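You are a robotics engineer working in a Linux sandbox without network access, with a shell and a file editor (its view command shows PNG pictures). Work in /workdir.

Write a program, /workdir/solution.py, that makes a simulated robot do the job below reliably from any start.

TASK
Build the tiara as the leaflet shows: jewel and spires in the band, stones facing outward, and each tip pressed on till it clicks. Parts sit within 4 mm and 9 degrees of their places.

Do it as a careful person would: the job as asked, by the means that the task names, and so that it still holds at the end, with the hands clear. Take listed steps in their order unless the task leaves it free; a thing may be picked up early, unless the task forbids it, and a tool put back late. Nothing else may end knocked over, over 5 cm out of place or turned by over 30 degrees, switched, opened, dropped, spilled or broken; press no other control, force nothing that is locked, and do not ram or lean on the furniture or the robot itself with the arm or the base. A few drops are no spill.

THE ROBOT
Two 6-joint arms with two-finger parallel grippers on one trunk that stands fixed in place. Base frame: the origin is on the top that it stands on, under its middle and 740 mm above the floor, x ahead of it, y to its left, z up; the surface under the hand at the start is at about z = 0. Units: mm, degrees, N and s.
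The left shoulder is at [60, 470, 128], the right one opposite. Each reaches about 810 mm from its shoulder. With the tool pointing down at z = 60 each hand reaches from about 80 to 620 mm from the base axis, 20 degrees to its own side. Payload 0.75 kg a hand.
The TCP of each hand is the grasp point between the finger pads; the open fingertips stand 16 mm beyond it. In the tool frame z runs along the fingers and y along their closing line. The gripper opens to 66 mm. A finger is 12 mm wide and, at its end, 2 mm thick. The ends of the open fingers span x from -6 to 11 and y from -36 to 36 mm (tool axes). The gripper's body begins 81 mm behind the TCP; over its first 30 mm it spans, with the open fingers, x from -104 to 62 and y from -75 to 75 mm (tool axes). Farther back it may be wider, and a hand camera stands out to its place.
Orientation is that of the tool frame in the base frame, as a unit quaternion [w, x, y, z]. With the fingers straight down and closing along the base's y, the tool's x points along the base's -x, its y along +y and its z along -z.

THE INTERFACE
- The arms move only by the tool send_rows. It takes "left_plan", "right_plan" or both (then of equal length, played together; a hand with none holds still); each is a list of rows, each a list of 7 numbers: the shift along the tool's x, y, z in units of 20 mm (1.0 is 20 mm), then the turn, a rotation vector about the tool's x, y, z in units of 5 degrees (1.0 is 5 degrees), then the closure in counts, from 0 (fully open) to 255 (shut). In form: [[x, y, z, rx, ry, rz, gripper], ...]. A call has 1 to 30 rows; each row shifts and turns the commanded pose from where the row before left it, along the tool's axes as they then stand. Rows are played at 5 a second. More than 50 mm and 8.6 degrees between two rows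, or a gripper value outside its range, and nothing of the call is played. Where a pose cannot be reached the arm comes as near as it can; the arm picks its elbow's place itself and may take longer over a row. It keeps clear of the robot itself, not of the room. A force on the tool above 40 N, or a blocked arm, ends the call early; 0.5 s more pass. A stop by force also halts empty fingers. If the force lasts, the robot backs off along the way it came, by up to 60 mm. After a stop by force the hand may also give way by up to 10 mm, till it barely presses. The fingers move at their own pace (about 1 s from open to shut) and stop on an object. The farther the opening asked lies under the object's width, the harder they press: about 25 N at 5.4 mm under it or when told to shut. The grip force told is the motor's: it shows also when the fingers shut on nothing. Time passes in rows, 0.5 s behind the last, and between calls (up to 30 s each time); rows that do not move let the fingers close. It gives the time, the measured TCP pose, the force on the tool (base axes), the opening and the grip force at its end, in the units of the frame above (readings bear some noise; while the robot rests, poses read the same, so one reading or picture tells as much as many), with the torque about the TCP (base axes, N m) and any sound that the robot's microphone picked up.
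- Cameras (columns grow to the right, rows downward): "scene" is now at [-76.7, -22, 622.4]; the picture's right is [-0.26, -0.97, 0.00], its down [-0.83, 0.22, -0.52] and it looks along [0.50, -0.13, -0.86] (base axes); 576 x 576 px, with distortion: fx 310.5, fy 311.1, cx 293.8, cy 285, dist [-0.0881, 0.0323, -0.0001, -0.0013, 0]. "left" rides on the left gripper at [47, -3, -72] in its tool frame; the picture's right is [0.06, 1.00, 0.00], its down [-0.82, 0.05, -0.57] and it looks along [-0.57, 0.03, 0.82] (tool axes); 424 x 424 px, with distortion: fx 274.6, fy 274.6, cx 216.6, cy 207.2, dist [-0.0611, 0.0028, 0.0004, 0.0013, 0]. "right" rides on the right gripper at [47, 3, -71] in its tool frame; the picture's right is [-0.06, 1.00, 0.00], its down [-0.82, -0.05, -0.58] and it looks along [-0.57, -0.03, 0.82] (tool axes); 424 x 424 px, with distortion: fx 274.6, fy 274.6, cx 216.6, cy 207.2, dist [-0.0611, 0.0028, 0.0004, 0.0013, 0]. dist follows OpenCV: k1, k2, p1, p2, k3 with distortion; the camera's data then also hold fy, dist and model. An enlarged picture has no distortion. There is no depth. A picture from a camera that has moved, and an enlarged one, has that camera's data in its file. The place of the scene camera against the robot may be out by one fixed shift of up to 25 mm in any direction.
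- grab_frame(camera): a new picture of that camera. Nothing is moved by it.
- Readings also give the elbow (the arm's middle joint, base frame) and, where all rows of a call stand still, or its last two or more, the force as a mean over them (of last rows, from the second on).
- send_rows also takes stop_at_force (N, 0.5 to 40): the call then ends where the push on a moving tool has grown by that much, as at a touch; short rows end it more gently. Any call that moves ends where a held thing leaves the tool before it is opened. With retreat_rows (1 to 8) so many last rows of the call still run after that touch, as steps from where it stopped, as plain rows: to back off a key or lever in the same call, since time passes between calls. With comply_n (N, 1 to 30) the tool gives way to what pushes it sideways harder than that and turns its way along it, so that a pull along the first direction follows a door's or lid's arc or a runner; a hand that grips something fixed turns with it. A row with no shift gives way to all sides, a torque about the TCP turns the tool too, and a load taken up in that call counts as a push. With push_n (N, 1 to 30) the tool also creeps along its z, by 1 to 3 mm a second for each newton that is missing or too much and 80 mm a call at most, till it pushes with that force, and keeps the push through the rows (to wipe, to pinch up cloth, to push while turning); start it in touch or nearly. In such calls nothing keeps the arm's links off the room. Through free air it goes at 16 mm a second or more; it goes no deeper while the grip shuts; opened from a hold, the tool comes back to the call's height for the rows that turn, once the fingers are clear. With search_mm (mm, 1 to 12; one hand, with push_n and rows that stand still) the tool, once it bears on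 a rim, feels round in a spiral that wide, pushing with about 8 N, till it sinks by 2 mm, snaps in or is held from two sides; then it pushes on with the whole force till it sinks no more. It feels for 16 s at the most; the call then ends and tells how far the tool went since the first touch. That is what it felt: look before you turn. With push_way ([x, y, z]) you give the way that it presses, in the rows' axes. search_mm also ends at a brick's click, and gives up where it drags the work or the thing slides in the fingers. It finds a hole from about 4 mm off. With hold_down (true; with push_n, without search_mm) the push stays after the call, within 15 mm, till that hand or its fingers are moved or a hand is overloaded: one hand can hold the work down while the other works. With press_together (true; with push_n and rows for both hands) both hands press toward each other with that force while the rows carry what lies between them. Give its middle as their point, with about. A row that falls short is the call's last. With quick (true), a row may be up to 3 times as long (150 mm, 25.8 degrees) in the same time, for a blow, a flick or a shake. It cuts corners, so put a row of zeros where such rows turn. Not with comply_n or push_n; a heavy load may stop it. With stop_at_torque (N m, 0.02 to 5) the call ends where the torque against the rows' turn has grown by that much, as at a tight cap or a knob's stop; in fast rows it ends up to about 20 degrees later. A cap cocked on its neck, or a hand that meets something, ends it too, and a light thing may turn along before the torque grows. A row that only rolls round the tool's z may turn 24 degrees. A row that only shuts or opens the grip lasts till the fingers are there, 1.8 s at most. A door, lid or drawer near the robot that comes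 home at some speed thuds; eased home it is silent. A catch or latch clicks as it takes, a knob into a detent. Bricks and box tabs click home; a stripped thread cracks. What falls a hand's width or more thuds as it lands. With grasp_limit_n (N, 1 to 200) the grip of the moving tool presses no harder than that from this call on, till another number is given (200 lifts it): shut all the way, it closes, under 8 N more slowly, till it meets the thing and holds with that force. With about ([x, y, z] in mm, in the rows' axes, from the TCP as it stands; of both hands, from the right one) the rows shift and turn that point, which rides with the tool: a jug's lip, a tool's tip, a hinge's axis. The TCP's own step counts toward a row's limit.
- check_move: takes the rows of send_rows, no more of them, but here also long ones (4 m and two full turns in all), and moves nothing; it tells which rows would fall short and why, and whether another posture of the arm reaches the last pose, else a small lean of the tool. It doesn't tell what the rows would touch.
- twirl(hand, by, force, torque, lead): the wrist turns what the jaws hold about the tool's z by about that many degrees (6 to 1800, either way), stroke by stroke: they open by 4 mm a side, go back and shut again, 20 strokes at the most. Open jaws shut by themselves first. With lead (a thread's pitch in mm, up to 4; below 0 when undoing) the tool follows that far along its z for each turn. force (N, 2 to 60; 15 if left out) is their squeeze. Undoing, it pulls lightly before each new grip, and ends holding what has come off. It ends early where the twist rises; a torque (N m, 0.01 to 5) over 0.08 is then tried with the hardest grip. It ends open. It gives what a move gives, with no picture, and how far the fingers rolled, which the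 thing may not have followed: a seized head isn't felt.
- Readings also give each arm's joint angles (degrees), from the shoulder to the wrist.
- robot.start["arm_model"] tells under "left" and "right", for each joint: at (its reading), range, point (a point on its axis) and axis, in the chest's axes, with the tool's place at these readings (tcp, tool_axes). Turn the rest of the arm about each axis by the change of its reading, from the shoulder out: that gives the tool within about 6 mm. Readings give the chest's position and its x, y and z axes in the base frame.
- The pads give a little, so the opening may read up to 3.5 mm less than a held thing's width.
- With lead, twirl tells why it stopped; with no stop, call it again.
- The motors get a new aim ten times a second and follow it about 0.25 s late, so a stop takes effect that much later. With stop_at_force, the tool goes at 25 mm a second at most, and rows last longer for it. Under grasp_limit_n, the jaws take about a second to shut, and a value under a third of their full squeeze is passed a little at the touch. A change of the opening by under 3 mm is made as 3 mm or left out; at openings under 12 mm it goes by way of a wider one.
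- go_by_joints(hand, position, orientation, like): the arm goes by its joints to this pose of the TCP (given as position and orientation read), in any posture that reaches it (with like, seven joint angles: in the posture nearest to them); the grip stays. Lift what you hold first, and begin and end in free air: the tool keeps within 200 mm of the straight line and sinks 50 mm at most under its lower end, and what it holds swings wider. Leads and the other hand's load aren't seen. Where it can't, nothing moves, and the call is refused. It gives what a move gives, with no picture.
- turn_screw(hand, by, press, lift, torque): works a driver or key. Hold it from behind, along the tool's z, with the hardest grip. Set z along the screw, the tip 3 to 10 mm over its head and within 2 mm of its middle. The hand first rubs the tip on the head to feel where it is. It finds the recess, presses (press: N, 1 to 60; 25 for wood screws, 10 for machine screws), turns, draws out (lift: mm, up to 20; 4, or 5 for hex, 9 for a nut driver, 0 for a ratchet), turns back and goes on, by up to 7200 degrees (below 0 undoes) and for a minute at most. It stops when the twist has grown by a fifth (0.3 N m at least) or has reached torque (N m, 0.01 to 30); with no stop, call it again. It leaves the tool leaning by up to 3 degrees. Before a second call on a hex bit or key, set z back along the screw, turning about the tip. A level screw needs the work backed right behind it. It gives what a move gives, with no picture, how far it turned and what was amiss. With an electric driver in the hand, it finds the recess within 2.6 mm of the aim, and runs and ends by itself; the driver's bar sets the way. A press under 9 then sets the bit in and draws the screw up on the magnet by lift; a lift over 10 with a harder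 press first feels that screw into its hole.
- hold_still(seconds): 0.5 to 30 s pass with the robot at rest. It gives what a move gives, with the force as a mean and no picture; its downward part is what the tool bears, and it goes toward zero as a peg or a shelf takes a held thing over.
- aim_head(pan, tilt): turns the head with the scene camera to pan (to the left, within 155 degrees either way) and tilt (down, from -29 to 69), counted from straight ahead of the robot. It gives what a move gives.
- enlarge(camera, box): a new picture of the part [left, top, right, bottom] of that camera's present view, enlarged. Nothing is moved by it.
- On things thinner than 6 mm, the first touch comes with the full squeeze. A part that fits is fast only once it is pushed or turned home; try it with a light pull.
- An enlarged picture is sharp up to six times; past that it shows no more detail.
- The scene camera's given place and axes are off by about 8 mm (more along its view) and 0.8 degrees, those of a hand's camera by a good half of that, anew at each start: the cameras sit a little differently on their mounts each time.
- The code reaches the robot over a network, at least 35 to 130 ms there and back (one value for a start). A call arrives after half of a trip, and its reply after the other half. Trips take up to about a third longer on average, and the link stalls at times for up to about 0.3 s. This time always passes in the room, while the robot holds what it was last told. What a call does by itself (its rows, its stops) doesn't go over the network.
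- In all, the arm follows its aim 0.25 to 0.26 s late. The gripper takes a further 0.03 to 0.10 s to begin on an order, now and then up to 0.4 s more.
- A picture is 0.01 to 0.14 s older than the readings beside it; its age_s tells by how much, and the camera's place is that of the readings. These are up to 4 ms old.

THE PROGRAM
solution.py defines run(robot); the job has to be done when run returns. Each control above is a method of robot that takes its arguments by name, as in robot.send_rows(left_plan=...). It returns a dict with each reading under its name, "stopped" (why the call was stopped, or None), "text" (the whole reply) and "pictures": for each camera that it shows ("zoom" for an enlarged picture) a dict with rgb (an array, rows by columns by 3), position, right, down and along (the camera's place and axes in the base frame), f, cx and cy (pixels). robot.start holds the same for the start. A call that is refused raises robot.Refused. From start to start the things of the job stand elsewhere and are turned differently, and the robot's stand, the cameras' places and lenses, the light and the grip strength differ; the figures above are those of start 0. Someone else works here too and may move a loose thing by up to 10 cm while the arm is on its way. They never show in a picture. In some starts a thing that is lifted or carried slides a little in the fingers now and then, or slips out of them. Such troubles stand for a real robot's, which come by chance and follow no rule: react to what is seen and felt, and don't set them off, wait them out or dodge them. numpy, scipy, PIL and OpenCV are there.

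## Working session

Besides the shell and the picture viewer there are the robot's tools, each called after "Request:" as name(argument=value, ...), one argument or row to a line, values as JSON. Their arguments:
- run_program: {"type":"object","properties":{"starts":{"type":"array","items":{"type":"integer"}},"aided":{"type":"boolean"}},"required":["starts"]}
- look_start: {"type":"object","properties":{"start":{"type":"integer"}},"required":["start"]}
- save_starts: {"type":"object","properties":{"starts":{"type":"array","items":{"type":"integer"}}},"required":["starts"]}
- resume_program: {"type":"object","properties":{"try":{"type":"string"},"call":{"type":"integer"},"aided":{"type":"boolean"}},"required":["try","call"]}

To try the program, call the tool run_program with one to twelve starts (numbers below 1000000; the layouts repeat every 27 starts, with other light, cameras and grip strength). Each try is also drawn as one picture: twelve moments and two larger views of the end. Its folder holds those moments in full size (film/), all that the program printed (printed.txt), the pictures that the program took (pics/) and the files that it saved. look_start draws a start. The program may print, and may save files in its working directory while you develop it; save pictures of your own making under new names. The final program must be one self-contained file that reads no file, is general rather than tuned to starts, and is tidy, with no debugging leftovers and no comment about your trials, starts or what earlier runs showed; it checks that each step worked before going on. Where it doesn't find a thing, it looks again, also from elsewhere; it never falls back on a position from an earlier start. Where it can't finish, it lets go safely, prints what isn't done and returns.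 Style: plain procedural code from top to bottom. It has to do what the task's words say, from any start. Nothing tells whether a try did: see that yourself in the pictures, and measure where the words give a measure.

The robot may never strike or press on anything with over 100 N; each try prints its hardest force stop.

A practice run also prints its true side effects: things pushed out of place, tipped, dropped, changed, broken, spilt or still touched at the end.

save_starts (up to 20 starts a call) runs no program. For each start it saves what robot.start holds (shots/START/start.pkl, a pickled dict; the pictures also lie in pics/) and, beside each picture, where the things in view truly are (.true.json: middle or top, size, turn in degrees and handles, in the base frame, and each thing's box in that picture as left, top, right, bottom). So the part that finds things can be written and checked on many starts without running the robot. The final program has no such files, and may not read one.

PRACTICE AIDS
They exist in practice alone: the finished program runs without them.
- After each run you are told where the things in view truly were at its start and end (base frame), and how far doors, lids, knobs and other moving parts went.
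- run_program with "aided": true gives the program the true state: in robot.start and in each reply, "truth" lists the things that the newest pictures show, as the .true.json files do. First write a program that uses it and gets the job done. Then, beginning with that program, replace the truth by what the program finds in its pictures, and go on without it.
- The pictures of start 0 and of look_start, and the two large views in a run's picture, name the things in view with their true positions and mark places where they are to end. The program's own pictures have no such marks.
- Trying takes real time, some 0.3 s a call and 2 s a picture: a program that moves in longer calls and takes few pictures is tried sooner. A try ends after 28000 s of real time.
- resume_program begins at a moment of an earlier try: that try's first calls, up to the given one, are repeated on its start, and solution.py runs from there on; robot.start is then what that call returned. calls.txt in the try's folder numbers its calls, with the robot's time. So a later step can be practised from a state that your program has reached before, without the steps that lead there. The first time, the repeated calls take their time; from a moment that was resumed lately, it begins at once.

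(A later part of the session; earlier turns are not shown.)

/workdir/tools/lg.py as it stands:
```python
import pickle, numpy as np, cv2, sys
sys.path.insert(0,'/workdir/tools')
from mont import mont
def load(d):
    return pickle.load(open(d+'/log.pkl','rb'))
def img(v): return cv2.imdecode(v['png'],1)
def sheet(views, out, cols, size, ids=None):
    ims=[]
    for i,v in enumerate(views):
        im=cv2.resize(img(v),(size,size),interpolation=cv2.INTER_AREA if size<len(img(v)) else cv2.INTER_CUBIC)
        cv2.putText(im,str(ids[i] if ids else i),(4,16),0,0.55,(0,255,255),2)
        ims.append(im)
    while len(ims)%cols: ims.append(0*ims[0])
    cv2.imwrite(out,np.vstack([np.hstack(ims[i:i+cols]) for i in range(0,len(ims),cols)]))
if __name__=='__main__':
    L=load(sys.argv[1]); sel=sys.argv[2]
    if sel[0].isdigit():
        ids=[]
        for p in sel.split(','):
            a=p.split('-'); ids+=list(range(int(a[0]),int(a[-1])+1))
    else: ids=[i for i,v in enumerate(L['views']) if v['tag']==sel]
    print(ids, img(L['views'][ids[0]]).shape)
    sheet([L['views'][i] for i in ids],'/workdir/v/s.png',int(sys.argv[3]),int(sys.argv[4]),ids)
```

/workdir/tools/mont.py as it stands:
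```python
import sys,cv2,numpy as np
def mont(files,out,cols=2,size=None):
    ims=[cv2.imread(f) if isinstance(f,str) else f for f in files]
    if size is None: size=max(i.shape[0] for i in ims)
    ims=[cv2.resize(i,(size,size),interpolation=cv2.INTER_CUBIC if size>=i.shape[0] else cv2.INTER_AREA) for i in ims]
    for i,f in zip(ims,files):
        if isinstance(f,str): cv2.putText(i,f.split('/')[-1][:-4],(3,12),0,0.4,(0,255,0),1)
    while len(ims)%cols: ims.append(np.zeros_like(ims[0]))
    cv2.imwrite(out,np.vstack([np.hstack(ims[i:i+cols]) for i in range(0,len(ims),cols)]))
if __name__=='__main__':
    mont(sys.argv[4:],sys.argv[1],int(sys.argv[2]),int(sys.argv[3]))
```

```bash
cd /workdir; awk '/PLAN tallest/{c++} c>=1' runs/042_start120/notes.txt | grep -v "cal \|TEXT\| fit \|home_in" | cut -c1-175 | head -90
```

```text
[178 v100] PLAN tallest spire left ease 3.6 opening 16 lean [24, 24] [205.52 188.    10.15] [ 228.6  -120.49   12.62]
[193 v104] at grasp err [-0.28 -0.9   0.15 -0.05 -0.09 -0.06] F [ 1.6 -0.3  3.7] w 16.1 0.1 q [-49. -10. 134. -33.  44.  63.]
[194 v104] shut err [-0.78 -1.72 -0.19 -0.23 -0.12 -0.19] F [ 2.9 -0.6  3.5] w 2.9 30.2 q [-49. -10. 134. -33.  44.  63.]
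[194 v104] UPRIGHT [ 0.26 -0.04 -0.   -0.3  -2.12  0.  ]
[199 v107] PULL holder -59 213 rise 17.9 of 19.2 [-0.31  0.69  0.51 -0.65 -0.11 -0.19]
[206 v110] line up 0 [-1.35  1.29 20.84] tilt 1.4
[214 v113] line up 1 [ 0.03  0.91 16.49] tilt 0.4
[220 v116] line up 2 [-0.14  0.85 16.7 ] tilt 0.4
[225 v119] line up 3 [-0.19  1.23 16.39] tilt 0.5
[232 v122] line up 4 [-0.59  2.49 16.44] tilt 0.7
[238 v125] line up 5 [-0.7   3.18 16.64] tilt 1.4
[246 v128] line up 6 [-0.97  2.86 16.41] tilt 2.2
[252 v128] entered err [ 0.51 -1.49  9.67 -0.66 -0.22  0.01] F [ 1.3 -4.4  5.8] w 2.9 30.1 q [-72.  37.  64.  -6.  50.  -1.]
[253 v128] down 0 err [ 1.16 -3.13  9.5  -1.3  -0.43  0.04] F [ 0.4 -0.2  8.3] w 2.9 29.9 q [-72.  37.  64.  -6.  49.  -1.]
[254 v128] down 5 err [ 1.37 -3.68  9.35 -1.61 -0.52  0.05] F [-1.   2.4  7.6] w 2.9 29.8 q [-72.  37.  65.  -6.  49.  -1.]
[255 v128] down 10 err [ 1.37 -3.54  9.35 -1.52 -0.65 -0.21] F [-1.7  2.6  8. ] w 2.9 30.0 q [-72.  37.  65.  -6.  49.  -0.]
[260 v131] line up 0 [ 0.06  0.7  21.95] tilt 0.7
[268 v134] line up 1 [ 0.14  0.32 14.26] tilt 0.6
[269 v134] entered err [ 0.21 -1.09  8.08 -0.23 -0.15  0.13] F [-1.1  3.5  4.4] w 2.9 30.2 q [-72.  38.  62.  -5.  53.  -1.]
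[270 v134] down 0 err [ 1.12 -3.98  7.99 -1.24 -0.51  0.06] F [ 1.7 -7.6 10.6] w 2.9 30.3 q [-72.  38.  62.  -5.  51.  -1.]
[271 v134] down 5 err [ 1.37 -3.95  7.87 -1.3  -0.24  0.07] F [ 1.8 -8.2 10.4] w 2.9 29.9 q [-72.  38.  62.  -5.  51.  -1.]
[272 v134] down 10 err [ 1.32 -3.68  7.84 -1.25 -0.31  0.03] F [ 2.1 -1.6  8.7] w 2.9 30.2 q [-72.  38.  62.  -5.  51.  -1.]
[277 v137] line up 0 [-1.97  4.1  19.72] tilt 2.5
[281 v140] line up 1 [-0.75 -1.4  19.97] tilt 0.1
[289 v143] line up 2 [ 0.55 -0.46 19.05] tilt 0.3
[297 v146] line up 3 [ 1.45 -4.13 20.79] tilt 3.1
[301 v149] line up 4 [-0.61  0.79 15.52] tilt 1.5
[309 v152] line up 5 [-0.02  0.95 15.67] tilt 0.7
[310 v152] entered err [-0.66 -0.78  8.54 -0.2  -0.03 -0.4 ] F [-2.6 10.4  2.1] w 2.9 29.9 q [-72.  38.  62.  -6.  53.   0.]
[311 v152] down 0 err [ 0.26 -3.45  8.33 -1.04 -0.33 -0.18] F [ 0.6 -4.9 10.4] w 2.9 30.1 q [-72.  38.  62.  -6.  52.  -0.]
[312 v152] down 5 err [ 0.37 -3.59  8.3  -1.32 -0.39  0.25] F [-1.7  4.4  6.8] w 2.9 29.7 q [-72.  38.  62.  -5.  51.  -1.]
[313 v152] down 10 err [ 0.08 -3.39  8.27 -1.18 -0.59 -0.34] F [-0.5 -0.5  7.4] w 2.9 30.0 q [-72.  38.  62.  -5.  51.  -0.]
[318 v155] line up 0 [-0.85  0.23 19.99] tilt 1.0
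[326 v158] line up 1 [ 0.85 -0.69 17.93] tilt 0.9
[334 v161] line up 2 [ 0.36  1.01 16.69] tilt 0.3
[341 v164] line up 3 [-1.6   5.05 18.06] tilt 3.6
[344 v166] line up 4 [ 1.27  1.94 23.19] tilt 3.3
[351 v168] line up 5 [ 1.97 -2.38 16.36] tilt 3.2
[359 v171] line up 6 [ 1.6  -5.04 16.02] tilt 5.7
[361 v171] entered err [-0.85 -1.38 12.41 -0.35 -0.19 -0.36] F [-0.1 -1.6  6.4] w 2.9 29.9 q [-73.  37.  63.  -4.  50.  -2.]
[366 v174] line up 0 [-0.06 -0.73 24.27] tilt 0.4
[374 v177] line up 1 [ 0.83 -1.28 18.54] tilt 0.3
[382 v180] line up 2 [ 0.44  1.52 16.59] tilt 0.3
[387 v183] line up 3 [ 0.31  0.57 17.11] tilt 0.1
[388 v183] entered err [ 0.03 -1.89 13.47 -0.95 -0.14 -0.06] F [ 1.7 -4.   6.3] w 2.9 30.5 q [-72.  37.  63.  -5.  49.  -2.]
[389 v183] TROUBLE the tallest spire does not go into its slot
[398 v189] line up 0 [ 2.26 -1.02 16.55] tilt 2.2
[404 v192] line up 1 [ 0.58  0.59 13.29] tilt 0.9
[411 v194] line up 2 [-1.1   0.49 14.63] tilt 0.5
[417 v196] line up 3 [-0.31  0.49 15.22] tilt 0.4
[418 v196] entered err [-0.78  0.09  5.18 -0.18  0.11 -0.1 ] F [ 0.9 -2.   4.4] w 2.9 30.3 q [-44. -15. 138. -46.  43.  78.]
[419 v196] down 0 err [-0.51 -0.56 -1.06 -0.42 -0.01  0.  ] F [0.8 0.2 7.3] w 2.9 29.8 q [-44. -14. 139. -47.  42.  80.]
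[477 v248] rests 295 crystal tip [(89, -102, 32, 0.41), (86, -103, 17, 0.41), (90, 79, 12, 0.33), (90, 72, 8, 0.31), (149, -1, 1, 0.26)]
[477 v248] tip 0.95 0.96 crystal tip [ 158. -346.    8.]
[477 v248] rests 296 crystal tip [(89, 109, 72, 0.47), (87, 108, 63, 0.48), (88, 108, 59, 0.47), (0, -35, 40, 0.42), (89, 99, 38, 0.37)]
[477 v248] tip 0.95 1.02 crystal tip [170. -91.   8.]
[477 v248] rests 297 crystal tip [(0, -159, 52, 0.46), (4, -145, 41, 0.49), (89, 131, 27, 0.34), (90, 59, 16, 0.31), (87, 131, 16, 0.35)]
[477 v248] tip 0.94 1.00 crystal tip [ 180.5 -140.5    8. ]
[477 v248] rests 298 crystal tip [(89, -86, 97, 0.41), (89, -87, 97, 0.41), (87, -87, 82, 0.42), (87, -87, 81, 0.41), (149, -1, 59, 0.34)]
[477 v248] tip 0.91 0.92 crystal tip [ 312.5 -254.5    8. ]
[477 v248] rests 299 crystal tip [(88, 32, 178, 0.55), (88, 32, 177, 0.55), (88, 31, 158, 0.51), (87, 32, 146, 0.56), (87, 32, 146, 0.56)]
[477 v248] tip 0.85 0.98 crystal tip [ 240.5 -409.    16. ]
[477 v248] rests 300 pearl tip [(0, 149, 138, 0.64), (0, 155, 111, 0.65), (54, 143, 92, 0.55), (60, 136, 66, 0.47), (89, 153, 57, 0.38)]
[477 v248] tip 0.79 0.99 pearl tip [ 188.  -227.5    8. ]
[477 v248] rests 301 pearl tip [(90, 89, 82, 0.43), (147, -35, 73, 0.36), (107, 83, 64, 0.44), (13, 11, 54, 0.42), (0, 17, 44, 0.36)]
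[477 v248] tip 0.73 0.75 pearl tip [ 215. -262.    8.]
[477 v248] rests 302 pearl tip [(0, 96, 39, 0.54), (90, 172, 25, 0.42), (67, 166, 24, 0.6), (90, 145, 24, 0.41), (149, 0, 24, 0.36)]
[477 v248] tip 0.69 0.79 pearl tip [ 474.5 -166.     8. ]
[477 v248] rests 303 pearl tip [(0, -34, 76, 0.51), (14, -70, 59, 0.5), (150, -20, 54, 0.37), (149, -56, 49, 0.36), (153, -39, 44, 0.39)]
[477 v248] tip 0.59 0.65 pearl tip [ 488. -388.    8.]
[477 v248] rests 304 pearl tip [(1, 134, -1, 0.25), (90, 97, -4, 0.24), (89, -179, -9, 0.23), (89, 151, -10, 0.23), (92, 96, -14, 0.25)]
[477 v248] tip 0.32 0.21 pearl tip [ 219.5 -298.    16. ]
[477 v248] rests 305 pearl tip [(148, 57, 13, 0.28), (90, 96, 13, 0.29), (144, 56, 1, 0.29), (0, 171, 0, 0.25), (92, 95, -2, 0.29)]
[477 v248] tip 0.31 0.22 pearl tip [ 221.  -326.5   16. ]
[477 v248] PLAN tallest spire left ease 3.3 opening 16 lean [25, 24] [207.28 187.96   9.81] [ 231.02 -128.14   12.57]
[488 v251] at grasp err [ 0.63  0.56 -0.3   0.07 -0.09  0.16] F [ 5.1 -4.7 -1.4] w 16.1 0.0 q [-53. -14. 138. -26.  37.  58.]
[489 v251] shut err [ 0.21  0.34 -0.14 -0.06  0.17  0.25] F [ 2.6 -4.1 -0.3] w 2.9 30.0 q [-53. -14. 138. -27.  37.  58.]
[489 v251] UPRIGHT [-0.62  0.04 -0.03  0.35  5.12 -0.01]
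[494 v254] PULL holder -51 203 rise 17.0 of 20.0 [-0.47  0.73  0.46 -0.3   0.03 -0.2 ]
[501 v257] line up 0 [-2.93  4.05 20.46] tilt 2.9
[505 v260] line up 1 [-1.2   1.64 20.18] tilt 0.5
[513 v263] line up 2 [ 0.29 -0.41 17.41] tilt 0.6
[514 v263] entered err [-0.07 -0.09  7.94 -0.24 -0.13 -0.19] F [ 1.4 -4.1  3.2] w 2.9 30.0 q [-72.  38.  62.  -5.  53.  -0.]
[515 v263] down 0 err [ 0.1  -1.05  5.37 -0.56 -0.18 -0.09] F [ 1.  -2.8  8.5] w 2.9 30.2 q [-72.  38.  63.  -5.  52.  -0.]
[516 v263] down 5 err [ 0.35 -1.93  4.86 -0.98 -0.3   0.19] F [ 1.4 -2.8  7.3] w 2.9 29.9 q [-72.  38.  63.  -5.  51.  -0.]
[517 v263] down 10 err [ 0.41 -1.84  4.85 -0.97 -0.21  0.1 ] F [ 0.6 -3.5  8.8] w 2.9 30.2 q [-72.  38.  63.  -5.  51.  -0.]
[522 v266] line up 0 [-1.59  0.75 19.91] tilt 2.5
[529 v269] line up 1 [ 0.32 -1.16 15.93] tilt 0.2
[537 v272] line up 2 [ 0.61  0.8  16.6 ] tilt 0.5
[543 v275] line up 3 [ 0.11  0.3  17.01] tilt 0.5
```

```bash
cd /workdir; export OMP_NUM_THREADS=1; cat tools/order.py | head -20; awk '/PLAN tallest/{c++} c>=2' runs/042_start120/notes.txt | grep -v "cal \|TEXT\| fit \|home_in\|rests\| tip " | cut -c1-150 | sed -n 17,90p; python tools/lg.py runs/042_start120 108-128 7 280
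```

```text
# which runs finished their steps out of the leaflet's order (by the last PLAN before each SITS True)
import sys,glob,re
O=['front jewel','tallest spire','tall spire','medium spire','short spire','shortest spire','crystal tip','pearl tip']
for pat in sys.argv[1:]:
  for d in sorted(glob.glob(pat)):
    try: L=open(d+'/notes.txt').read().split('\n')
    except: continue
    seq=[];last=None
    for l in L:
        m=re.search(r'PLAN (\w+ (?:jewel|spire|tip))',l)
        if m: last=m.group(1)
        if 'SITS True' in l and last: seq.append(O.index(last))
    if seq!=sorted(seq): print(d,seq)
[544 v275] entered err [-0.78 -0.05  6.92 -0.16 -0.14 -0.5 ] F [-0.3  0.3  2.5] w 2.9 30.1 q [-72.  35.  68.  -7.  47.   3.]
[545 v275] down 0 err [-0.3  -1.03  3.71 -0.6  -0.35 -0.41] F [-0.7  0.7  7.1] w 2.9 29.8 q [-72.  35.  69.  -7.  46.   3.]
[546 v275] down 5 err [-0.15 -1.19  3.7  -0.72 -0.24 -0.14] F [0.1 0.  7.8] w 2.9 29.8 q [-72.  35.  69.  -7.  46.   2.]
[547 v275] down 10 err [-0.02 -1.25  3.65 -0.73 -0.32  0.08] F [ 0.5 -3.1  7.9] w 2.9 29.7 q [-72.  35.  69.  -7.  46.   2.]
[552 v278] line up 0 [-0.52  0.65 21.01] tilt 0.3
[560 v281] line up 1 [-1.18  1.36 14.9 ] tilt 0.4
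[568 v284] line up 2 [-1.12  2.74 15.59] tilt 0.8
[576 v287] line up 3 [-0.76  3.04 13.88] tilt 1.2
[584 v290] line up 4 [ 0.95  0.45 16.1 ] tilt 0.7
[590 v293] line up 5 [-0.23 -0.31 16.37] tilt 0.2
[591 v293] entered err [-0.39  1.13  5.5  -0.1   0.03 -0.04] F [ 0.7 -1.2  2.9] w 2.9 29.9 q [-72.  34.  70.  -7.  45.   2.]
[592 v293] down 0 err [-0.28 -0.58  4.78 -0.65  0.02  0.03] F [ 2.  -2.8  7.6] w 2.9 29.8 q [-72.  34.  70.  -7.  44.   2.]
[593 v293] down 5 err [-0.11 -0.72  4.7  -0.7  -0.09  0.01] F [ 1.3 -4.2 10.8] w 2.9 29.9 q [-72.  34.  70.  -7.  44.   2.]
[594 v293] down 10 err [-0.09 -0.72  4.71 -0.68 -0.17 -0.03] F [-1.7  1.5 10.6] w 2.9 29.9 q [-72.  34.  70.  -7.  44.   2.]
[599 v296] line up 0 [ 0.56  0.51 20.17] tilt 1.4
[607 v299] line up 1 [-0.64  0.69 16.57] tilt 0.6
[615 v302] line up 2 [-0.75  0.44 15.06] tilt 0.2
[623 v305] line up 3 [-0.96  0.87 15.94] tilt 0.3
[631 v308] line up 4 [-0.96  0.07 16.14] tilt 0.3
[632 v308] entered err [-0.28  0.72  4.74  0.26 -0.14 -0.37] F [0.4 0.  3.1] w 2.9 29.9 q [-72.  33.  71.  -8.  44.   5.]
[633 v308] down 0 err [ 0.57 -1.56  4.6  -0.93 -0.25 -0.12] F [ 1.8 -4.4  9.5] w 2.9 29.4 q [-72.  33.  72.  -9.  42.   5.]
[634 v308] down 5 err [ 0.65 -1.51  4.52 -0.92 -0.28  0.04] F [ 1.  -0.9  8.2] w 2.9 30.0 q [-72.  33.  72.  -8.  42.   5.]
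[635 v308] down 10 err [ 0.45 -1.56  4.61 -0.86 -0.48  0.14] F [ 1.9 -0.5  9. ] w 2.9 30.1 q [-72.  33.  72.  -8.  42.   4.]
[640 v311] line up 0 [-0.59 -0.46 22.13] tilt 0.5
[648 v314] line up 1 [-0.08  1.06 12.53] tilt 1.1
[656 v317] line up 2 [ 0.5   1.46 15.54] tilt 0.7
[664 v320] line up 3 [ 0.23 -1.51 13.31] tilt 2.2
[672 v323] line up 4 [ 0.77  2.39 14.99] tilt 1.7
[680 v326] line up 5 [ 0.93 -0.29 14.86] tilt 1.1
[681 v326] entered err [-0.53  0.73  5.8  -0.04  0.09  0.3 ] F [ 0.5 -2.7  4.1] w 2.9 29.5 q [-71.  33.  72. -10.  45.   9.]
[682 v326] down 0 err [-0.16 -0.16  3.78 -0.66 -0.14  0.  ] F [-0.9 -1.2  7.9] w 2.9 30.2 q [-71.  33.  73. -11.  44.   9.]
[683 v326] down 5 err [-0.12 -0.06  3.72 -0.71  0.02  0.1 ] F [-2.4  3.9  6.2] w 2.9 30.1 q [-71.  33.  73. -11.  44.   9.]
[684 v326] down 10 err [-0.1  -0.05  3.74 -0.69 -0.06  0.06] F [ 2.7 -6.5 10.8] w 2.9 29.9 q [-71.  33.  73. -11.  44.   9.]
[685 v326] TROUBLE the tallest spire does not go into its slot
[694 v332] line up 0 [-0.3  -0.17 12.42] tilt 2.2
[701 v335] line up 1 [ 0.43  0.16 15.43] tilt 0.1
[702 v335] entered err [ 2.53 -2.94 10.83 -0.68 -0.34  0.4 ] F [ 3.3  0.3 11.1] w 2.9 30.0 q [-44. -15. 137. -44.  44.  76.]
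[707 v338] line up 0 [ 0.6   0.91 21.49] tilt 1.3
[715 v341] line up 1 [-0.21  0.85 15.01] tilt 0.3
[722 v344] line up 2 [ 0.09 -0.52 15.84] tilt 0.2
[723 v344] entered err [ 0.27 -0.09  6.96 -0.11  0.01 -0.09] F [1.9 0.  2.6] w 2.9 30.2 q [-43. -15. 138. -46.  44.  80.]
[724 v344] down 0 err [ 0.74 -0.32  0.3  -0.03  0.14  0.1 ] F [2.4 0.2 3.3] w 2.9 30.3 q [-43. -14. 139. -47.  43.  81.]
[782 v396] LACK [] [0, 0]
[869 v446] LACK [] [0, 0]
[869 v446] PLAN tallest spire left ease 4.0 opening 16 lean [25, 24] [205.89 189.18  10.14] [ 226.45 -111.76   12.7 ]
[886 v450] at grasp err [ 0.64  0.28 -0.52  0.08 -0.05  0.12] F [ 1.4 -1.  -5. ] w 15.6 0.0 q [-49. -12. 135. -31.  43.  63.]
[887 v450] shut err [ 0.25 -0.3   0.09 -0.14 -0.11 -0.27] F [ 1.8 -1.7  0.1] w 2.9 30.0 q [-49. -12. 135. -32.  43.  63.]
[891 v453] PULL holder -34 232 rise 18.8 of 20.2 [ 0.05 -0.53  0.44 -0.17 -0.04 -0.01]
[897 v456] line up 0 [-0.5   0.77 21.23] tilt 1.1
[905 v459] line up 1 [ 0.16 -1.19 13.65] tilt 1.7
[913 v462] line up 2 [-0.32 -0.63 17.1 ] tilt 0.1
[914 v462] entered err [-0.1   0.08  7.29 -0.24 -0.16  0.05] F [ 0.1 -1.8  3.8] w 2.9 30.3 q [-71.  37.  62.  -9.  58.   9.]
[915 v462] down 0 err [-0.17 -0.16 -0.89 -0.29 -0.03  0.06] F [ 0.1 -2.1  5.2] w 2.9 29.5 q [-71.  37.  63.  -9.  57.   9.]
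[920 v465] SITS True [-0.17 -1.34 -0.26 -0.76 -0.29 -1.03]
[920 v465] PLAN tall spire right ease 3.3 opening 16 lean [35, 35] [335.23 127.83  10.64] [ 237.   -137.48   12.62]
[939 v469] at grasp err [-0.88 -0.09  0.06  0.09  0.24  0.  ] F [ -8.4 -15.8  -0.9] w 15.8 0.1 q [ 62.  44.  58.  16.  46. -31.]
[940 v469] shut err [-0.64  0.61  0.75  0.07  0.12  0.05] F [1.  0.4 3.2] w 2.9 29.8 q [ 62.  44.  57.  16.  47. -31.]
[944 v472] PULL holder -2 244 rise 20.9 of 18.2 [-0.19  1.34  0.95  0.1  -0.47 -0.08]
[950 v475] line up 0 [ 2.94  1.31 15.65] tilt 0.7
[958 v478] line up 1 [-0.68  0.16 16.79] tilt 0.3
[959 v478] entered err [ 2.52  1.48 11.77  0.54 -0.23 -0.27] F [ 0.5 -1.5  9.8] w 2.9 30.4 q [  43.    5.  119.   42.   57. -105.]
[964 v481] line up 0 [ 0.31 -0.17 20.3 ] tilt 0.1
[972 v484] line up 1 [ 0.32 -0.65 17.05] tilt 0.4
[976 v487] line up 2 [ 0.53  0.04 16.81] tilt 0.2
[977 v487] entered err [ 0.32  0.1   8.02 -0.01 -0.1  -0.18] F [0.9 0.7 4.2] w 2.9 30.0 q [  44.    5.  119.   42.   57. -105.]
[978 v487] down 0 err [ 0.3   0.26  0.03  0.05 -0.11  0.2 ] F [1.5 0.8 5.6] w 2.9 29.6 q [  44.    6.  120.   43.   56. -106.]
[983 v490] SITS True [ 0.69 -0.45 -0.51 -0.06 -0.25  0.49]
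[983 v490] PLAN tall spire left ease 4.7 opening 16 lean [24, 24] [340.55 173.22  10.58] [226.48 -84.15  12.92]
[998 v494] at grasp err [-0.2  -0.51 -0.6  -0.28 -0.11 -0.05] F [ 1.7 -0.3  4.9] w 16.1 0.1 q [-34.   8. 114. -34.  49.  78.]
[999 v494] shut err [-0.07 -0.18 -0.96 -0.12 -0.15  0.1 ] F [1.2 0.  3.9] w 2.9 29.7 q [-34.   8. 114. -34.  49.  78.]
[1003 v497] PULL holder -37 253 rise 17.7 of 18.9 [-1.23 -0.43  0.24 -0.16 -0.06  0.35]
[1009 v500] line up 0 [-2.7   1.   18.47] tilt 1.6
[1013 v503] line up 1 [-0.17 -0.72 16.4 ] tilt 1.1
[1018 v506] line up 2 [ 0.16 -0.05 16.38] tilt 0.3
[108, 109, 110, 111, 112, 113, 114, 115, 116, 117, 118, 119, 120, 121, 122, 123, 124, 125, 126, 127, 128] (424, 424, 3)
```

View /workdir/v/s.png

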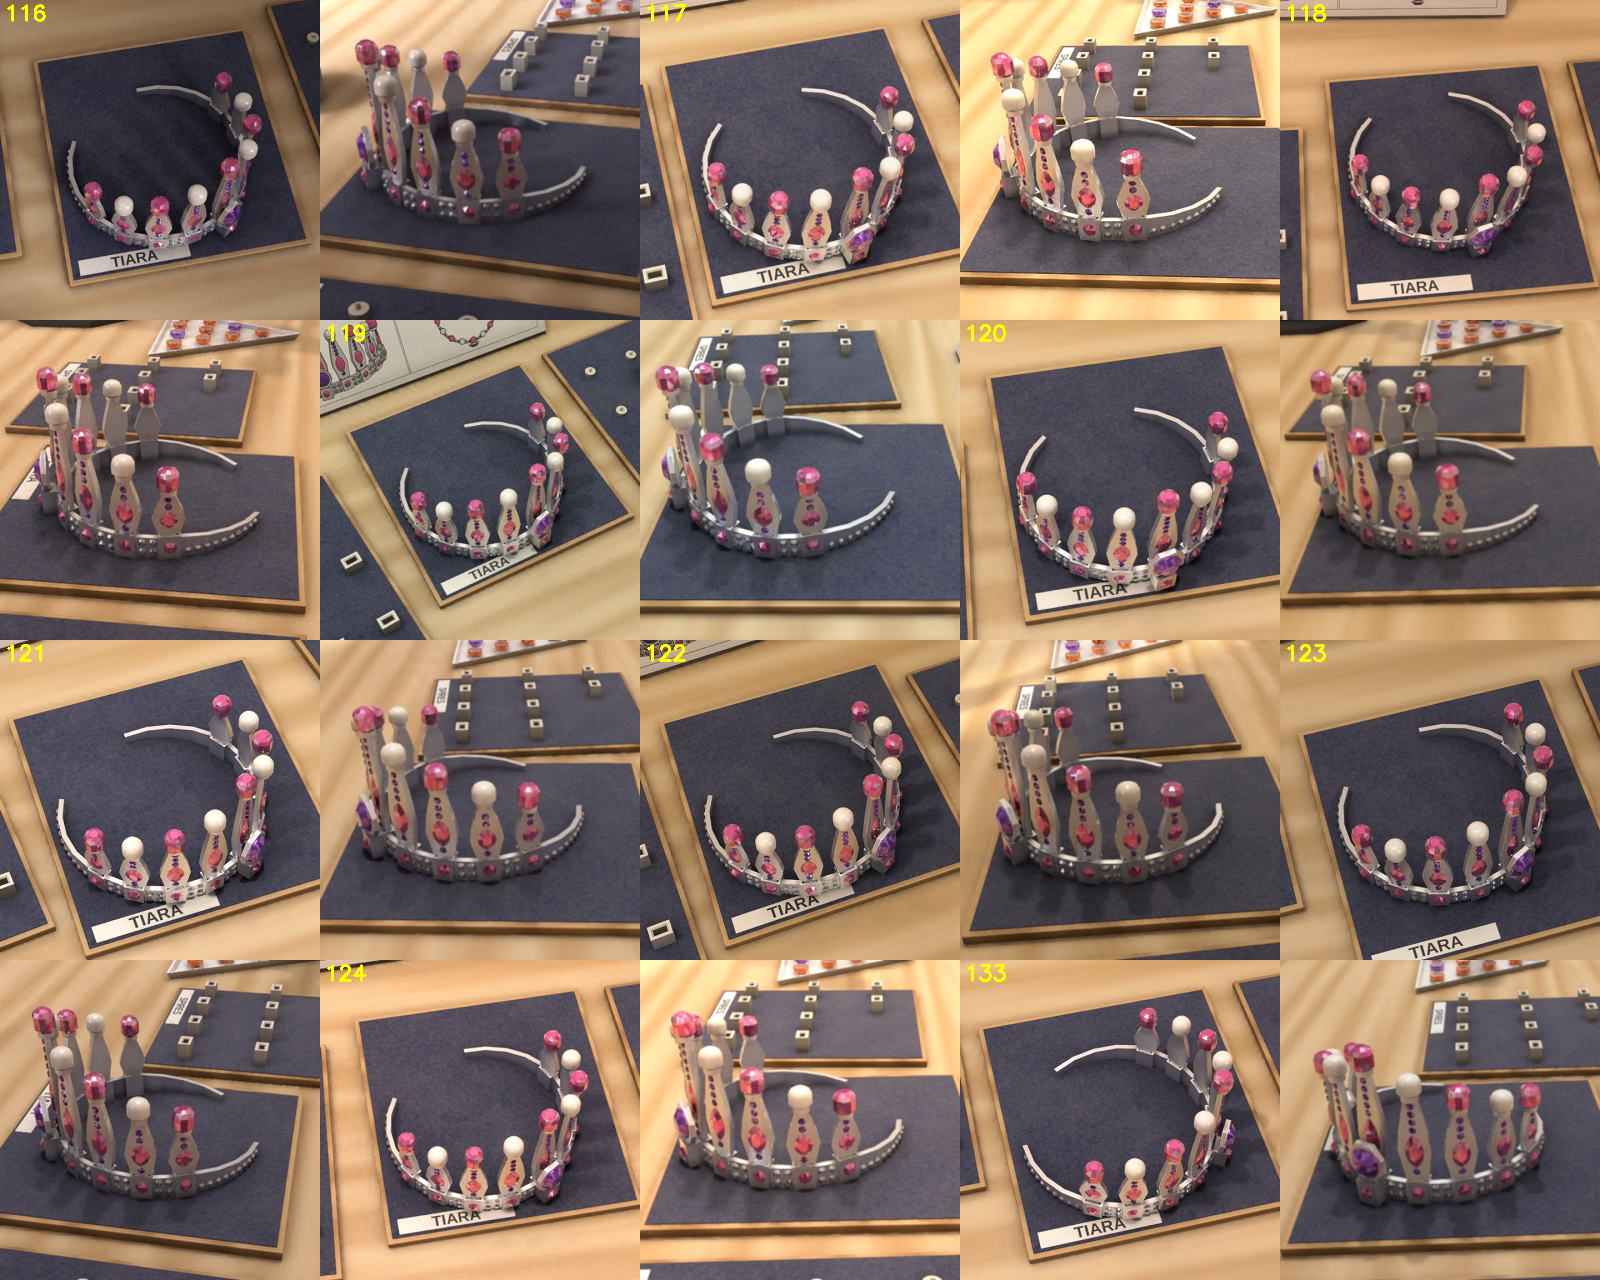

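```bash
cd /workdir; ls tools; ls t*.py | tr '\n' ' '; awk '/PLAN tallest/{c++} c>=1' runs/042_start120/notes.txt | grep " fit \|line up\|entered\|down " | cut -c1-150 | sed -n 1,44p
```

```text
ed.py
ends.py
env.py
fits.py
lg.py
lint.py
mont.py
order.py
presses.py
t1.py t10.py t11.py t12.py t13.py t14.py t15.py t16.py t17.py t18.py t19.py t2.py t20.py t21.py t22.py t23.py t24.py t25.py t26.py t27.py t28.py t29.py t3.py t30.py t31.py t32.py t33.py t34.py t35.py t36.py t37.py t38.py t39.py t4.py t40.py t41.py t42.py t43.py t44.py t45.py t46.py t47.py t48.py t49.py t5.py t50.py t51.py t52.py t53.py t54.py t55.py t56.py t57.py t58.py t59.py t6.py t60.py t61.py t62.py t7.py t8.py t9.py [189 v104] fit 155 tallest spire views [101, 102, 103] n [426, 421, 412] score 0.55 moved [ 1.28 -0.44 -0.28  0.02  0.02  0.7 ] slack 0.65
[199 v107] fit 156 holder views [104, 105, 106] n [153, 226, 214] score 0.15 moved [-0.84  0.25 -1.35  5.76 -4.85 -2.18] slack 0.11
[199 v107] fit 157 holder views [104, 105, 106] n [231, 248, 227] score 0.55 moved [-0.31  0.69  0.51 -0.65 -0.11 -0.19] slack 0.54
[206 v110] fit 158 band views [107, 108, 109] n [417, 493, 159] score 0.61 moved [ 1.13 -0.78 -0.07 -0.03 -0.02 -0.08] slack 0.99
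[206 v110] fit 159 tallest spire views [107, 108, 109] n [308, 307, 0] score 0.69 moved [ 0.69  0.37  0.13 -0.05 -1.    1.22] slack 0.04
[206 v110] fit 160 tallest spire views [107, 108, 109] n [215, 308, 0] score 0.66 moved [ 0.86 -0.07 -0.64 -1.21 -1.33  1.49] slack 0.02
[206 v110] fit 161 tallest spire views [107, 108, 109] n [344, 341, 0] score 0.69 moved [ 0.79  0.24 -3.25 -0.53 -1.09  1.26] slack 0.05
[206 v110] fit 162 tallest spire views [107, 108, 109] n [324, 320, 0] score 0.70 moved [ 0.94 -0.23 -0.82 -1.06 -1.21  1.28] slack 0.05
[206 v110] line up 0 [-1.35  1.29 20.84] tilt 1.4
[214 v113] fit 163 band views [110, 111, 112] n [421, 494, 182] score 0.59 moved [ 0.11 -0.55 -0.   -0.   -0.    0.28] slack 0.88
[214 v113] fit 164 tallest spire views [110, 111, 112] n [315, 329, 0] score 0.65 moved [-0.32  0.09 -0.07  0.07  0.16  0.08] slack 0.03
[214 v113] fit 165 tallest spire views [110, 111, 112] n [319, 329, 0] score 0.66 moved [-1.24  3.57  0.12  2.9   0.88  0.04] slack 0.04
[214 v113] fit 166 tallest spire views [110, 111, 112] n [325, 325, 0] score 0.65 moved [-1.32  3.72 -0.29  3.14  0.97  0.06] slack 0.04
[214 v113] line up 1 [ 0.03  0.91 16.49] tilt 0.4
[220 v116] fit 167 band views [113, 114, 115] n [423, 492, 174] score 0.59 moved [ 0.12 -0.06 -0.01  0.   -0.    0.09] slack 0.85
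[220 v116] fit 168 tallest spire views [113, 114, 115] n [215, 217, 0] score 0.62 moved [ 0.06  0.44 -0.06  0.23  0.11  0.2 ] slack 0.02
[220 v116] fit 169 tallest spire views [113, 114, 115] n [217, 335, 0] score 0.62 moved [ 0.03  0.52 -0.96  0.22  0.14  0.44] slack 0.01
[220 v116] fit 170 tallest spire views [113, 114, 115] n [228, 328, 0] score 0.59 moved [-1.08  4.82 -0.13  3.61  0.99  0.47] slack 0.01
[220 v116] line up 2 [-0.14  0.85 16.7 ] tilt 0.4
[225 v119] fit 171 band views [116, 117, 118] n [429, 488, 170] score 0.60 moved [-0.04 -0.05 -0.   -0.   -0.    0.02] slack 0.87
[225 v119] fit 172 tallest spire views [116, 117, 118] n [217, 330, 0] score 0.63 moved [-0.36  0.65 -0.11  0.51  0.18  0.05] slack 0.02
[225 v119] fit 173 tallest spire views [116, 117, 118] n [219, 333, 0] score 0.63 moved [-0.27  0.34 -0.73  0.09  0.05  0.02] slack 0.02
[225 v119] fit 174 tallest spire views [116, 117, 118] n [229, 325, 0] score 0.62 moved [-1.38  4.49 -0.34  3.79  1.04  0.13] slack 0.02
[225 v119] line up 3 [-0.19  1.23 16.39] tilt 0.5
[232 v122] fit 175 band views [119, 120, 121] n [434, 491, 167] score 0.59 moved [ 0.07 -1.05  0.01 -0.    0.    0.67] slack 1.03
[232 v122] fit 176 tallest spire views [119, 120, 121] n [220, 332, 0] score 0.65 moved [-0.29  0.6  -0.17  0.53  0.12 -0.11] slack 0.02
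[232 v122] fit 177 tallest spire views [119, 120, 121] n [217, 326, 0] score 0.65 moved [-0.52  1.7   0.88  1.37  0.25 -0.16] slack 0.01
[232 v122] fit 178 tallest spire views [119, 120, 121] n [229, 328, 0] score 0.64 moved [-0.78  2.58  0.42  2.18  0.49 -0.1 ] slack 0.02
[232 v122] line up 4 [-0.59  2.49 16.44] tilt 0.7
[238 v125] fit 179 band views [122, 123, 124] n [439, 484, 161] score 0.60 moved [ 0.41 -0.69  0.01 -0.   -0.    0.57] slack 0.97
[238 v125] fit 180 tallest spire views [122, 123, 124] n [220, 326, 0] score 0.64 moved [-0.31  1.62 -0.02  1.17  0.29 -0.07] slack 0.06
[238 v125] fit 181 tallest spire views [122, 123, 124] n [220, 329, 0] score 0.64 moved [-0.64  2.7  -0.3   2.43  0.68 -0.03] slack 0.07
[238 v125] fit 182 tallest spire views [122, 123, 124] n [232, 325, 0] score 0.63 moved [-0.82  3.21 -0.89  2.95  0.89  0.03] slack 0.07
[238 v125] line up 5 [-0.7   3.18 16.64] tilt 1.4
[246 v128] fit 183 band views [125, 126, 127] n [483, 498, 151] score 0.51 moved [ 0.81 -1.41  0.03  0.    0.    1.19] slack 1.10
[246 v128] fit 184 tallest spire views [125, 126, 127] n [223, 336, 0] score 0.64 moved [ 0.37  0.11 -0.01  0.28 -0.41 -0.24] slack 0.04
[246 v128] fit 185 tallest spire views [125, 126, 127] n [325, 335, 0] score 0.67 moved [ 0.22  0.49  0.6   1.44 -0.06 -0.49] slack 0.06
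[246 v128] fit 186 tallest spire views [125, 126, 127] n [321, 328, 0] score 0.68 moved [ 0.23  0.39 -1.63  1.23 -0.04 -0.45] slack 0.07
[246 v128] line up 6 [-0.97  2.86 16.41] tilt 2.2
[252 v128] entered err [ 0.51 -1.49  9.67 -0.66 -0.22  0.01] F [ 1.3 -4.4  5.8] w 2.9 30.1 q [-72.  37.  64.  -6.  50.  -1.]
[253 v128] down 0 err [ 1.16 -3.13  9.5  -1.3  -0.43  0.04] F [ 0.4 -0.2  8.3] w 2.9 29.9 q [-72.  37.  64.  -6.  49.  -1.]
[254 v128] down 5 err [ 1.37 -3.68  9.35 -1.61 -0.52  0.05] F [-1.   2.4  7.6] w 2.9 29.8 q [-72.  37.  65.  -6.  49.  -1.]
[255 v128] down 10 err [ 1.37 -3.54  9.35 -1.52 -0.65 -0.21] F [-1.7  2.6  8. ] w 2.9 30.0 q [-72.  37.  65.  -6.  49.  -0.]
[260 v131] fit 187 band views [128, 129, 130] n [486, 506, 158] score 0.61 moved [ 0.49 -0.89  0.02 -0.01 -0.    0.38] slack 1.15
```

```bash
cd /workdir; cat src/40_fit.py; cat src/06_parts.py
```

```text
# ---------------------------------------------------------------- finding a known shape by its edges

def hidden(points, eye, things, margin):
    """Which points the things, grown by the margin, hide from the eye."""
    result = np.zeros(len(points), bool)
    if not len(points):
        return result
    middle = points.mean(0)
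    axis, radius = unit(middle - eye), np.linalg.norm(points - middle, axis=1).max()
    for thing in things:
        offset = carry(thing.pose, thing.shape.middle) - eye
        if np.linalg.norm(offset - axis * (offset @ axis)) > radius + np.linalg.norm(thing.shape.half):
            continue
        back = inverse(thing.pose)
        local, source = carry(back, points), carry(back, eye)
        sight = unit(local - source)
        for solid in thing.shape.solids:
            near = np.flatnonzero(np.linalg.norm(np.cross(sight, solid.middle - source), axis=1) < solid.radius + 2)
            if len(near):
                at_point = local[near] @ solid.planes[:, :3].T + solid.planes[:, 3] - margin
                slope = solid.planes[:, :3] @ source + solid.planes[:, 3] - margin - at_point + 1e-9
                crossing = -at_point / slope
                enter = np.where(slope < 0, crossing, 0).max(1)
                result[near] |= np.maximum(enter, 0) < np.where(slope > 0, crossing, 1).min(1).clip(None, 1)
    return result


def visible_edges(view, thing, others):
    """Indices of the thing's edge points that should show in this view."""
    form, eye = thing.shape, view.pose[:3, 3]
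    facing = (form.faces * unit(carry(inverse(thing.pose), eye) - form.points)[:, None]).sum(2)
    index = np.flatnonzero((facing.max(1) > 0) & ((facing.min(1) < 0) | form.crease))
    index = index[in_picture(view, project(view, carry(thing.pose, form.points[index])))]
    index = index[::len(index) // 700 + 1]
    points = carry(thing.pose, form.points[index])
    return index[~hidden(points, eye, [thing], -0.03) & ~hidden(points, eye, others + view.screens, 0.3)]


def edge_peaks(view, pixels, normals, reach):
    """The strength (0 to 1) and the exact offset of edges along each pixel's normal, at every whole offset."""
    if view.gradients is None:
        soft = cv2.GaussianBlur(np.sqrt(view.rgb + 10) * 22, (0, 0), 0.9)
        gx, gy = cv2.Sobel(soft, -1, 1, 0) / 8, cv2.Sobel(soft, -1, 0, 1) / 8
        view.gradients = np.dstack([(gx * gx).mean(2), (gx * gy).mean(2), (gy * gy).mean(2)])
    steps = np.arange(-reach - 1, reach + 2)
    xx, xy, yy = sample(view.gradients, pixels[:, None] + steps[:, None] * normals[:, None]).transpose(2, 0, 1)
    nx, ny = normals.T[..., None]
    across = np.maximum(xx * nx * nx + 2 * xy * nx * ny + yy * ny * ny, 0)
    clarity = np.clip((across - 4 * (xx + yy - across)) / (across + 12), 0, 1)[:, 1:-1]
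    before, here, after = (np.sqrt(across[:, k:len(steps) - 2 + k]) for k in range(3))
    offsets = steps[1:-1] + np.clip((after - before) / (4 * here - 2 * before - 2 * after + 1e-6), -0.5, 0.5)
    return clarity * (here > before) * (here >= after), offsets


def edge_table(views, thing, indices, spread, slack, reach=None):
    """Edges near the thing's outline in all views, and how the outline moves with each unknown."""
    rates, places = [], []
    for k, (view, index) in enumerate(zip(views, indices)):
        points = carry(thing.pose, thing.shape.points[index])
        pixels = project(view, points)
        ahead = project(view, points + 0.1 * thing.shape.tangents[index] @ thing.pose[:3, :3].T)
        normals = unit(ahead - pixels) @ [[0, 1], [-1, 0]]
        rate = np.zeros((len(index), spread.shape[1] + 2 * len(views)))
        rate[:, :spread.shape[1]] = pixel_rates(view, points, normals, thing.pose[:3, 3]) @ spread
        scale = view.f / np.linalg.norm(thing.pose[:3, 3] - view.pose[:3, 3])
        rate[:, spread.shape[1] + 2 * k:][:, :2] = normals * scale * slack
        rates.append(rate)
        places.append((view, pixels, normals))
    rates = np.vstack(rates)
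    reach = reach or int(min(3 * np.linalg.norm(rates, axis=1).max() + 4, 90))
    strengths, offsets = zip(*[edge_peaks(*place, reach) for place in places])
    return rates, np.vstack(strengths), np.vstack(offsets)


def settle(rates, strengths, offsets, guess, base, widths):
    """Pulls the outline onto the nearest edges. The unknowns count from base, in units of their spread."""
    rows = np.arange(len(rates))
    for width in widths:
        misses = offsets - (rates @ guess)[:, None]
        fitness = strengths * np.exp(-0.5 * (misses / width) ** 2)
        best = fitness.argmax(1)
        weights = fitness[rows, best] / (2 * width ** 2 + 1)
        total = rates.T @ (rates * weights[:, None]) + np.eye(len(guess))
        guess = guess + np.linalg.solve(total, rates.T @ (weights * misses[rows, best]) - guess - base)
    return guess, fitness.max(1)


def freedom(axes, shifts, turns, pivot=(0, 0, 0)):
    """The ways in which a pose may be off: shifts along and turns about the axes, round a pivot offset from it."""
    axes = axes[:3, :3]
    return np.block([[axes * shifts, np.cross(pivot, axes.T).T * RAD * turns], [0 * axes, axes * turns]])


def fit(views, thing, others, spread, slack=0.15):
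    """Moves the thing to where its edges show in the views. Gives the share of them that is borne out."""
    others, thing.support = [each for each in others if each is not thing], 0.0
    indices = [visible_edges(view, thing, others) for view in views]
    if sum(map(len, indices)) < 12:
        return 0.0
    rates, strengths, offsets = edge_table(views, thing, indices, spread, slack)
    reach, size = strengths.shape[1] // 2, rates.shape[1]
    width = max(reach / 14, 1.2)
    few = np.arange(0, len(rates), len(rates) // 200 + 1)
    blurred = np.minimum(gaussian_filter1d(strengths[few], width, axis=1) * width * 2.5, 1)
    blurred[:, [0, -1]] = 0
    guesses = np.random.default_rng(0).normal(size=(3000, size)) * np.linspace(0, 1.3, 3000)[:, None] ** 0.25
    columns = np.clip(np.rint(guesses @ rates[few].T).astype(int) + reach, 0, 2 * reach)
    scores = blurred[np.arange(len(few)), columns].mean(1)
    trials = [settle(rates, strengths, offsets, guesses[k], 0, np.geomspace(2 * width, 1.2, 6))
              for k in [0, *np.argsort(-scores)[:7]]]
    step = max(trials, key=lambda trial: trial[1].mean() - 0.002 * trial[0] @ trial[0])[0]
    start, unknowns, count = thing.pose, np.zeros(size), spread.shape[1]
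    for widths in ((2.5, 1.8, 1.3), (1.5, 1.1, 1.0)):
        unknowns[:count] += step[:count]
        thing.pose = nudged(start, spread @ unknowns[:count])
        indices = [visible_edges(view, thing, others) for view in views]
        if sum(map(len, indices)) < 12:
            return 0.0
        table = edge_table(views, thing, indices, spread, slack, int(6 + 40 * slack))
        step, fitness = settle(*table, step * (np.arange(size) >= count), unknowns, widths)
    thing.pose = nudged(start, spread @ (unknowns + step)[:count])
    for view, slip in zip(views, step[count:].reshape(-1, 2) * slack):
        view.slip = slip
    thing.support = (fitness - 0.25).sum()
    log_fit(views, thing, indices, fitness, start, step[count:] * slack)  #DBG
    return fitness.mean()


# ---------------------------------------------------------------- the kit and the hand
# The jewel and the spires have their origin under the tab and their stones toward x. A tip has its
# origin under the collar. The band has its origin under the ring's centre and its front toward x.

SOCKET_TOP, SEAT, HOLDER_TOP, HOLDER_SEAT, PIN, STONE = 17.1, 4.0, 14.1, 2.2, 6.0, 26.0
SOCKETS = {k: pose(turn=Z * 22 * k) @ pose((72, 0, 0)) for k in range(-4, 5)} | {'front': pose((81.25, 0, 0))}
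HEIGHTS = {'front jewel': 38.4, 'tallest spire': 87.2, 'tall spire': 74.7, 'medium spire': 64.5,
           'short spire': 55.6, 'shortest spire': 46.6, 'crystal tip': 17.0, 'pearl tip': 15.3}
SPIRES = ('tallest spire', 'tall spire', 'medium spire', 'short spire', 'shortest spire')
FLATS = ('front jewel', *SPIRES)
TIPS = ('crystal tip', 'pearl tip')
INSERTIONS = [('front jewel', 'front')] + [(SPIRES[abs(k)], k) for k in (0, 1, -1, 2, -2, 3, -3, 4, -4)]
PRESSINGS = [('crystal tip', k) for k in (0, 2, -2, 4, -4)] + [('pearl tip', k) for k in (1, -1, 3, -3)]
NOWHERE = pose(-500 * Z)
HOLDERS = [pose((-69.8 + 68 * row, 70 - 47 * column, 0), Z * 180)
           for row, columns in enumerate((4, 4, 2)) for column in range(columns)]
PEGS = [pose((x, y, 0)) for x in (-60, 0, 60) for y in (-50, 0, 50)]


def band_shape():
    def wall(angles, radius, height):
        return [[heading(angle) * r + Z * z for angle in pair for r in (radius - 1.85, radius + 1.85)
                 for z in (0, height)] for pair in zip(angles, angles[1:])]
    solids = [carry(socket, box((-4.65, 4.65), (-7.15, 7.15), (0, SOCKET_TOP))) for socket in SOCKETS.values()]
    solids += wall(np.arange(-88, 89, 22), 74.3, 15)
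    solids += wall(np.linspace(90, 146, 5), 73.8, 9) + wall(np.linspace(-90, -146, 5), 73.8, 9)
    return shape(solids, [(carry(socket, rectangle(3.37, 5.85, SOCKET_TOP)), Z) for socket in SOCKETS.values()])


def spire_shape(height):
    top = height - PIN
    outline = zip((6.85, 10.5, 7.6, 4.0), 13.8 + (top - 13.8) * np.array([0, 0.39, 0.72, 1]))
    return shape([plate(outline, 1.95), plate([(4.6, 0), (4.6, 14)], 1.95),
                  lathed([(1.55, top - 1), (1.55, height - 1), (0.95, height)], 12)])


def jewel_shape():
    stone = carry(pose(Z * STONE, Y * 90), lathed([(9.9, 1.9), (5.5, 7)], 12))
    return shape([plate([(5.1, 13.6), (12.4, 20.9), (12.4, 31.1), (5.1, 38.4)], 2), stone,
                  plate([(4.6, 0), (4.6, 14)], 1.95)])


def tip_shape(profile):
    return shape([lathed([(5, 0), (5, 3)]), lathed(profile)], [(lathed([(2.8, 0)]), -Z)])


SHAPES = {name: spire_shape(HEIGHTS[name]) for name in SPIRES} | {
    'front jewel': jewel_shape(), 'band': band_shape(),
    'crystal tip': tip_shape([(4.6, 2.8), (6.92, 5.25), (6.92, 12.8), (5, 15.8), (0.2, 17.1)]),
    'pearl tip': tip_shape([(4.6, 2.8), (7, 5), (7, 11), (5.4, 14), (2.2, 15.3)]),
    'holder': shape([box((-5.5, 5.5), (-8.1, 8.1), (0, HOLDER_TOP))], [(rectangle(2.4, 5.2, HOLDER_TOP), Z)]),
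    'peg': shape([lathed([(5.5, 0), (5.5, 4)]), lathed([(1.4, 3), (1.4, 9)], 8)])}

FINGER_END = np.array([3.55, 0, 15.5])
FINGER_SECTIONS = [[(-1.5, 0, 15.5), (8.6, 0, 15.5), (-1.5, 1.65, 15.5), (8.6, 1.65, 15.5)],
                   [(-15.3, 4.1, -22), (15.8, 4.1, -22), (-18, 15.8, -22), (17, 15.8, -22)],
                   box((-28, 26), (6.5, 29), [-45]), box((-30, 32), (6.5, 31), [-78])]
FINGER_TIP = shape([np.vstack(FINGER_SECTIONS[:2])])
FINGER_ROOT = shape([np.vstack(FINGER_SECTIONS[1:])], spacing=2)
SIDE_CAMERA = [(x, y, z) for x, z in ((-100, -92), (-114, -118), (-55, -148), (-44, -118)) for y in (-27, 27)]
HAND = shape([box((-33, 29), (-81, 81), (-105, -74)), box((25, 67), (-16, 16), (-102, -69)), SIDE_CAMERA,
              box((-44, 44), (-44, 44), (-225, -100))], spacing=4)
FOREARM = shape([box((-33, 33), (-45, 45), (-33, 290))], spacing=6)
UPPER_ARM = shape([carry(pose(turn=Y * 11.2), lathed([(45, 150), (62, 290), (62, 320), (30, 360)], 12))], spacing=6)


def thing(name, at, form=None):
    return Record(name=name, pose=at, shape=form or SHAPES[name], host=None, socket=None,
                  missing=False, laid_out=False, close_ups=[])
```

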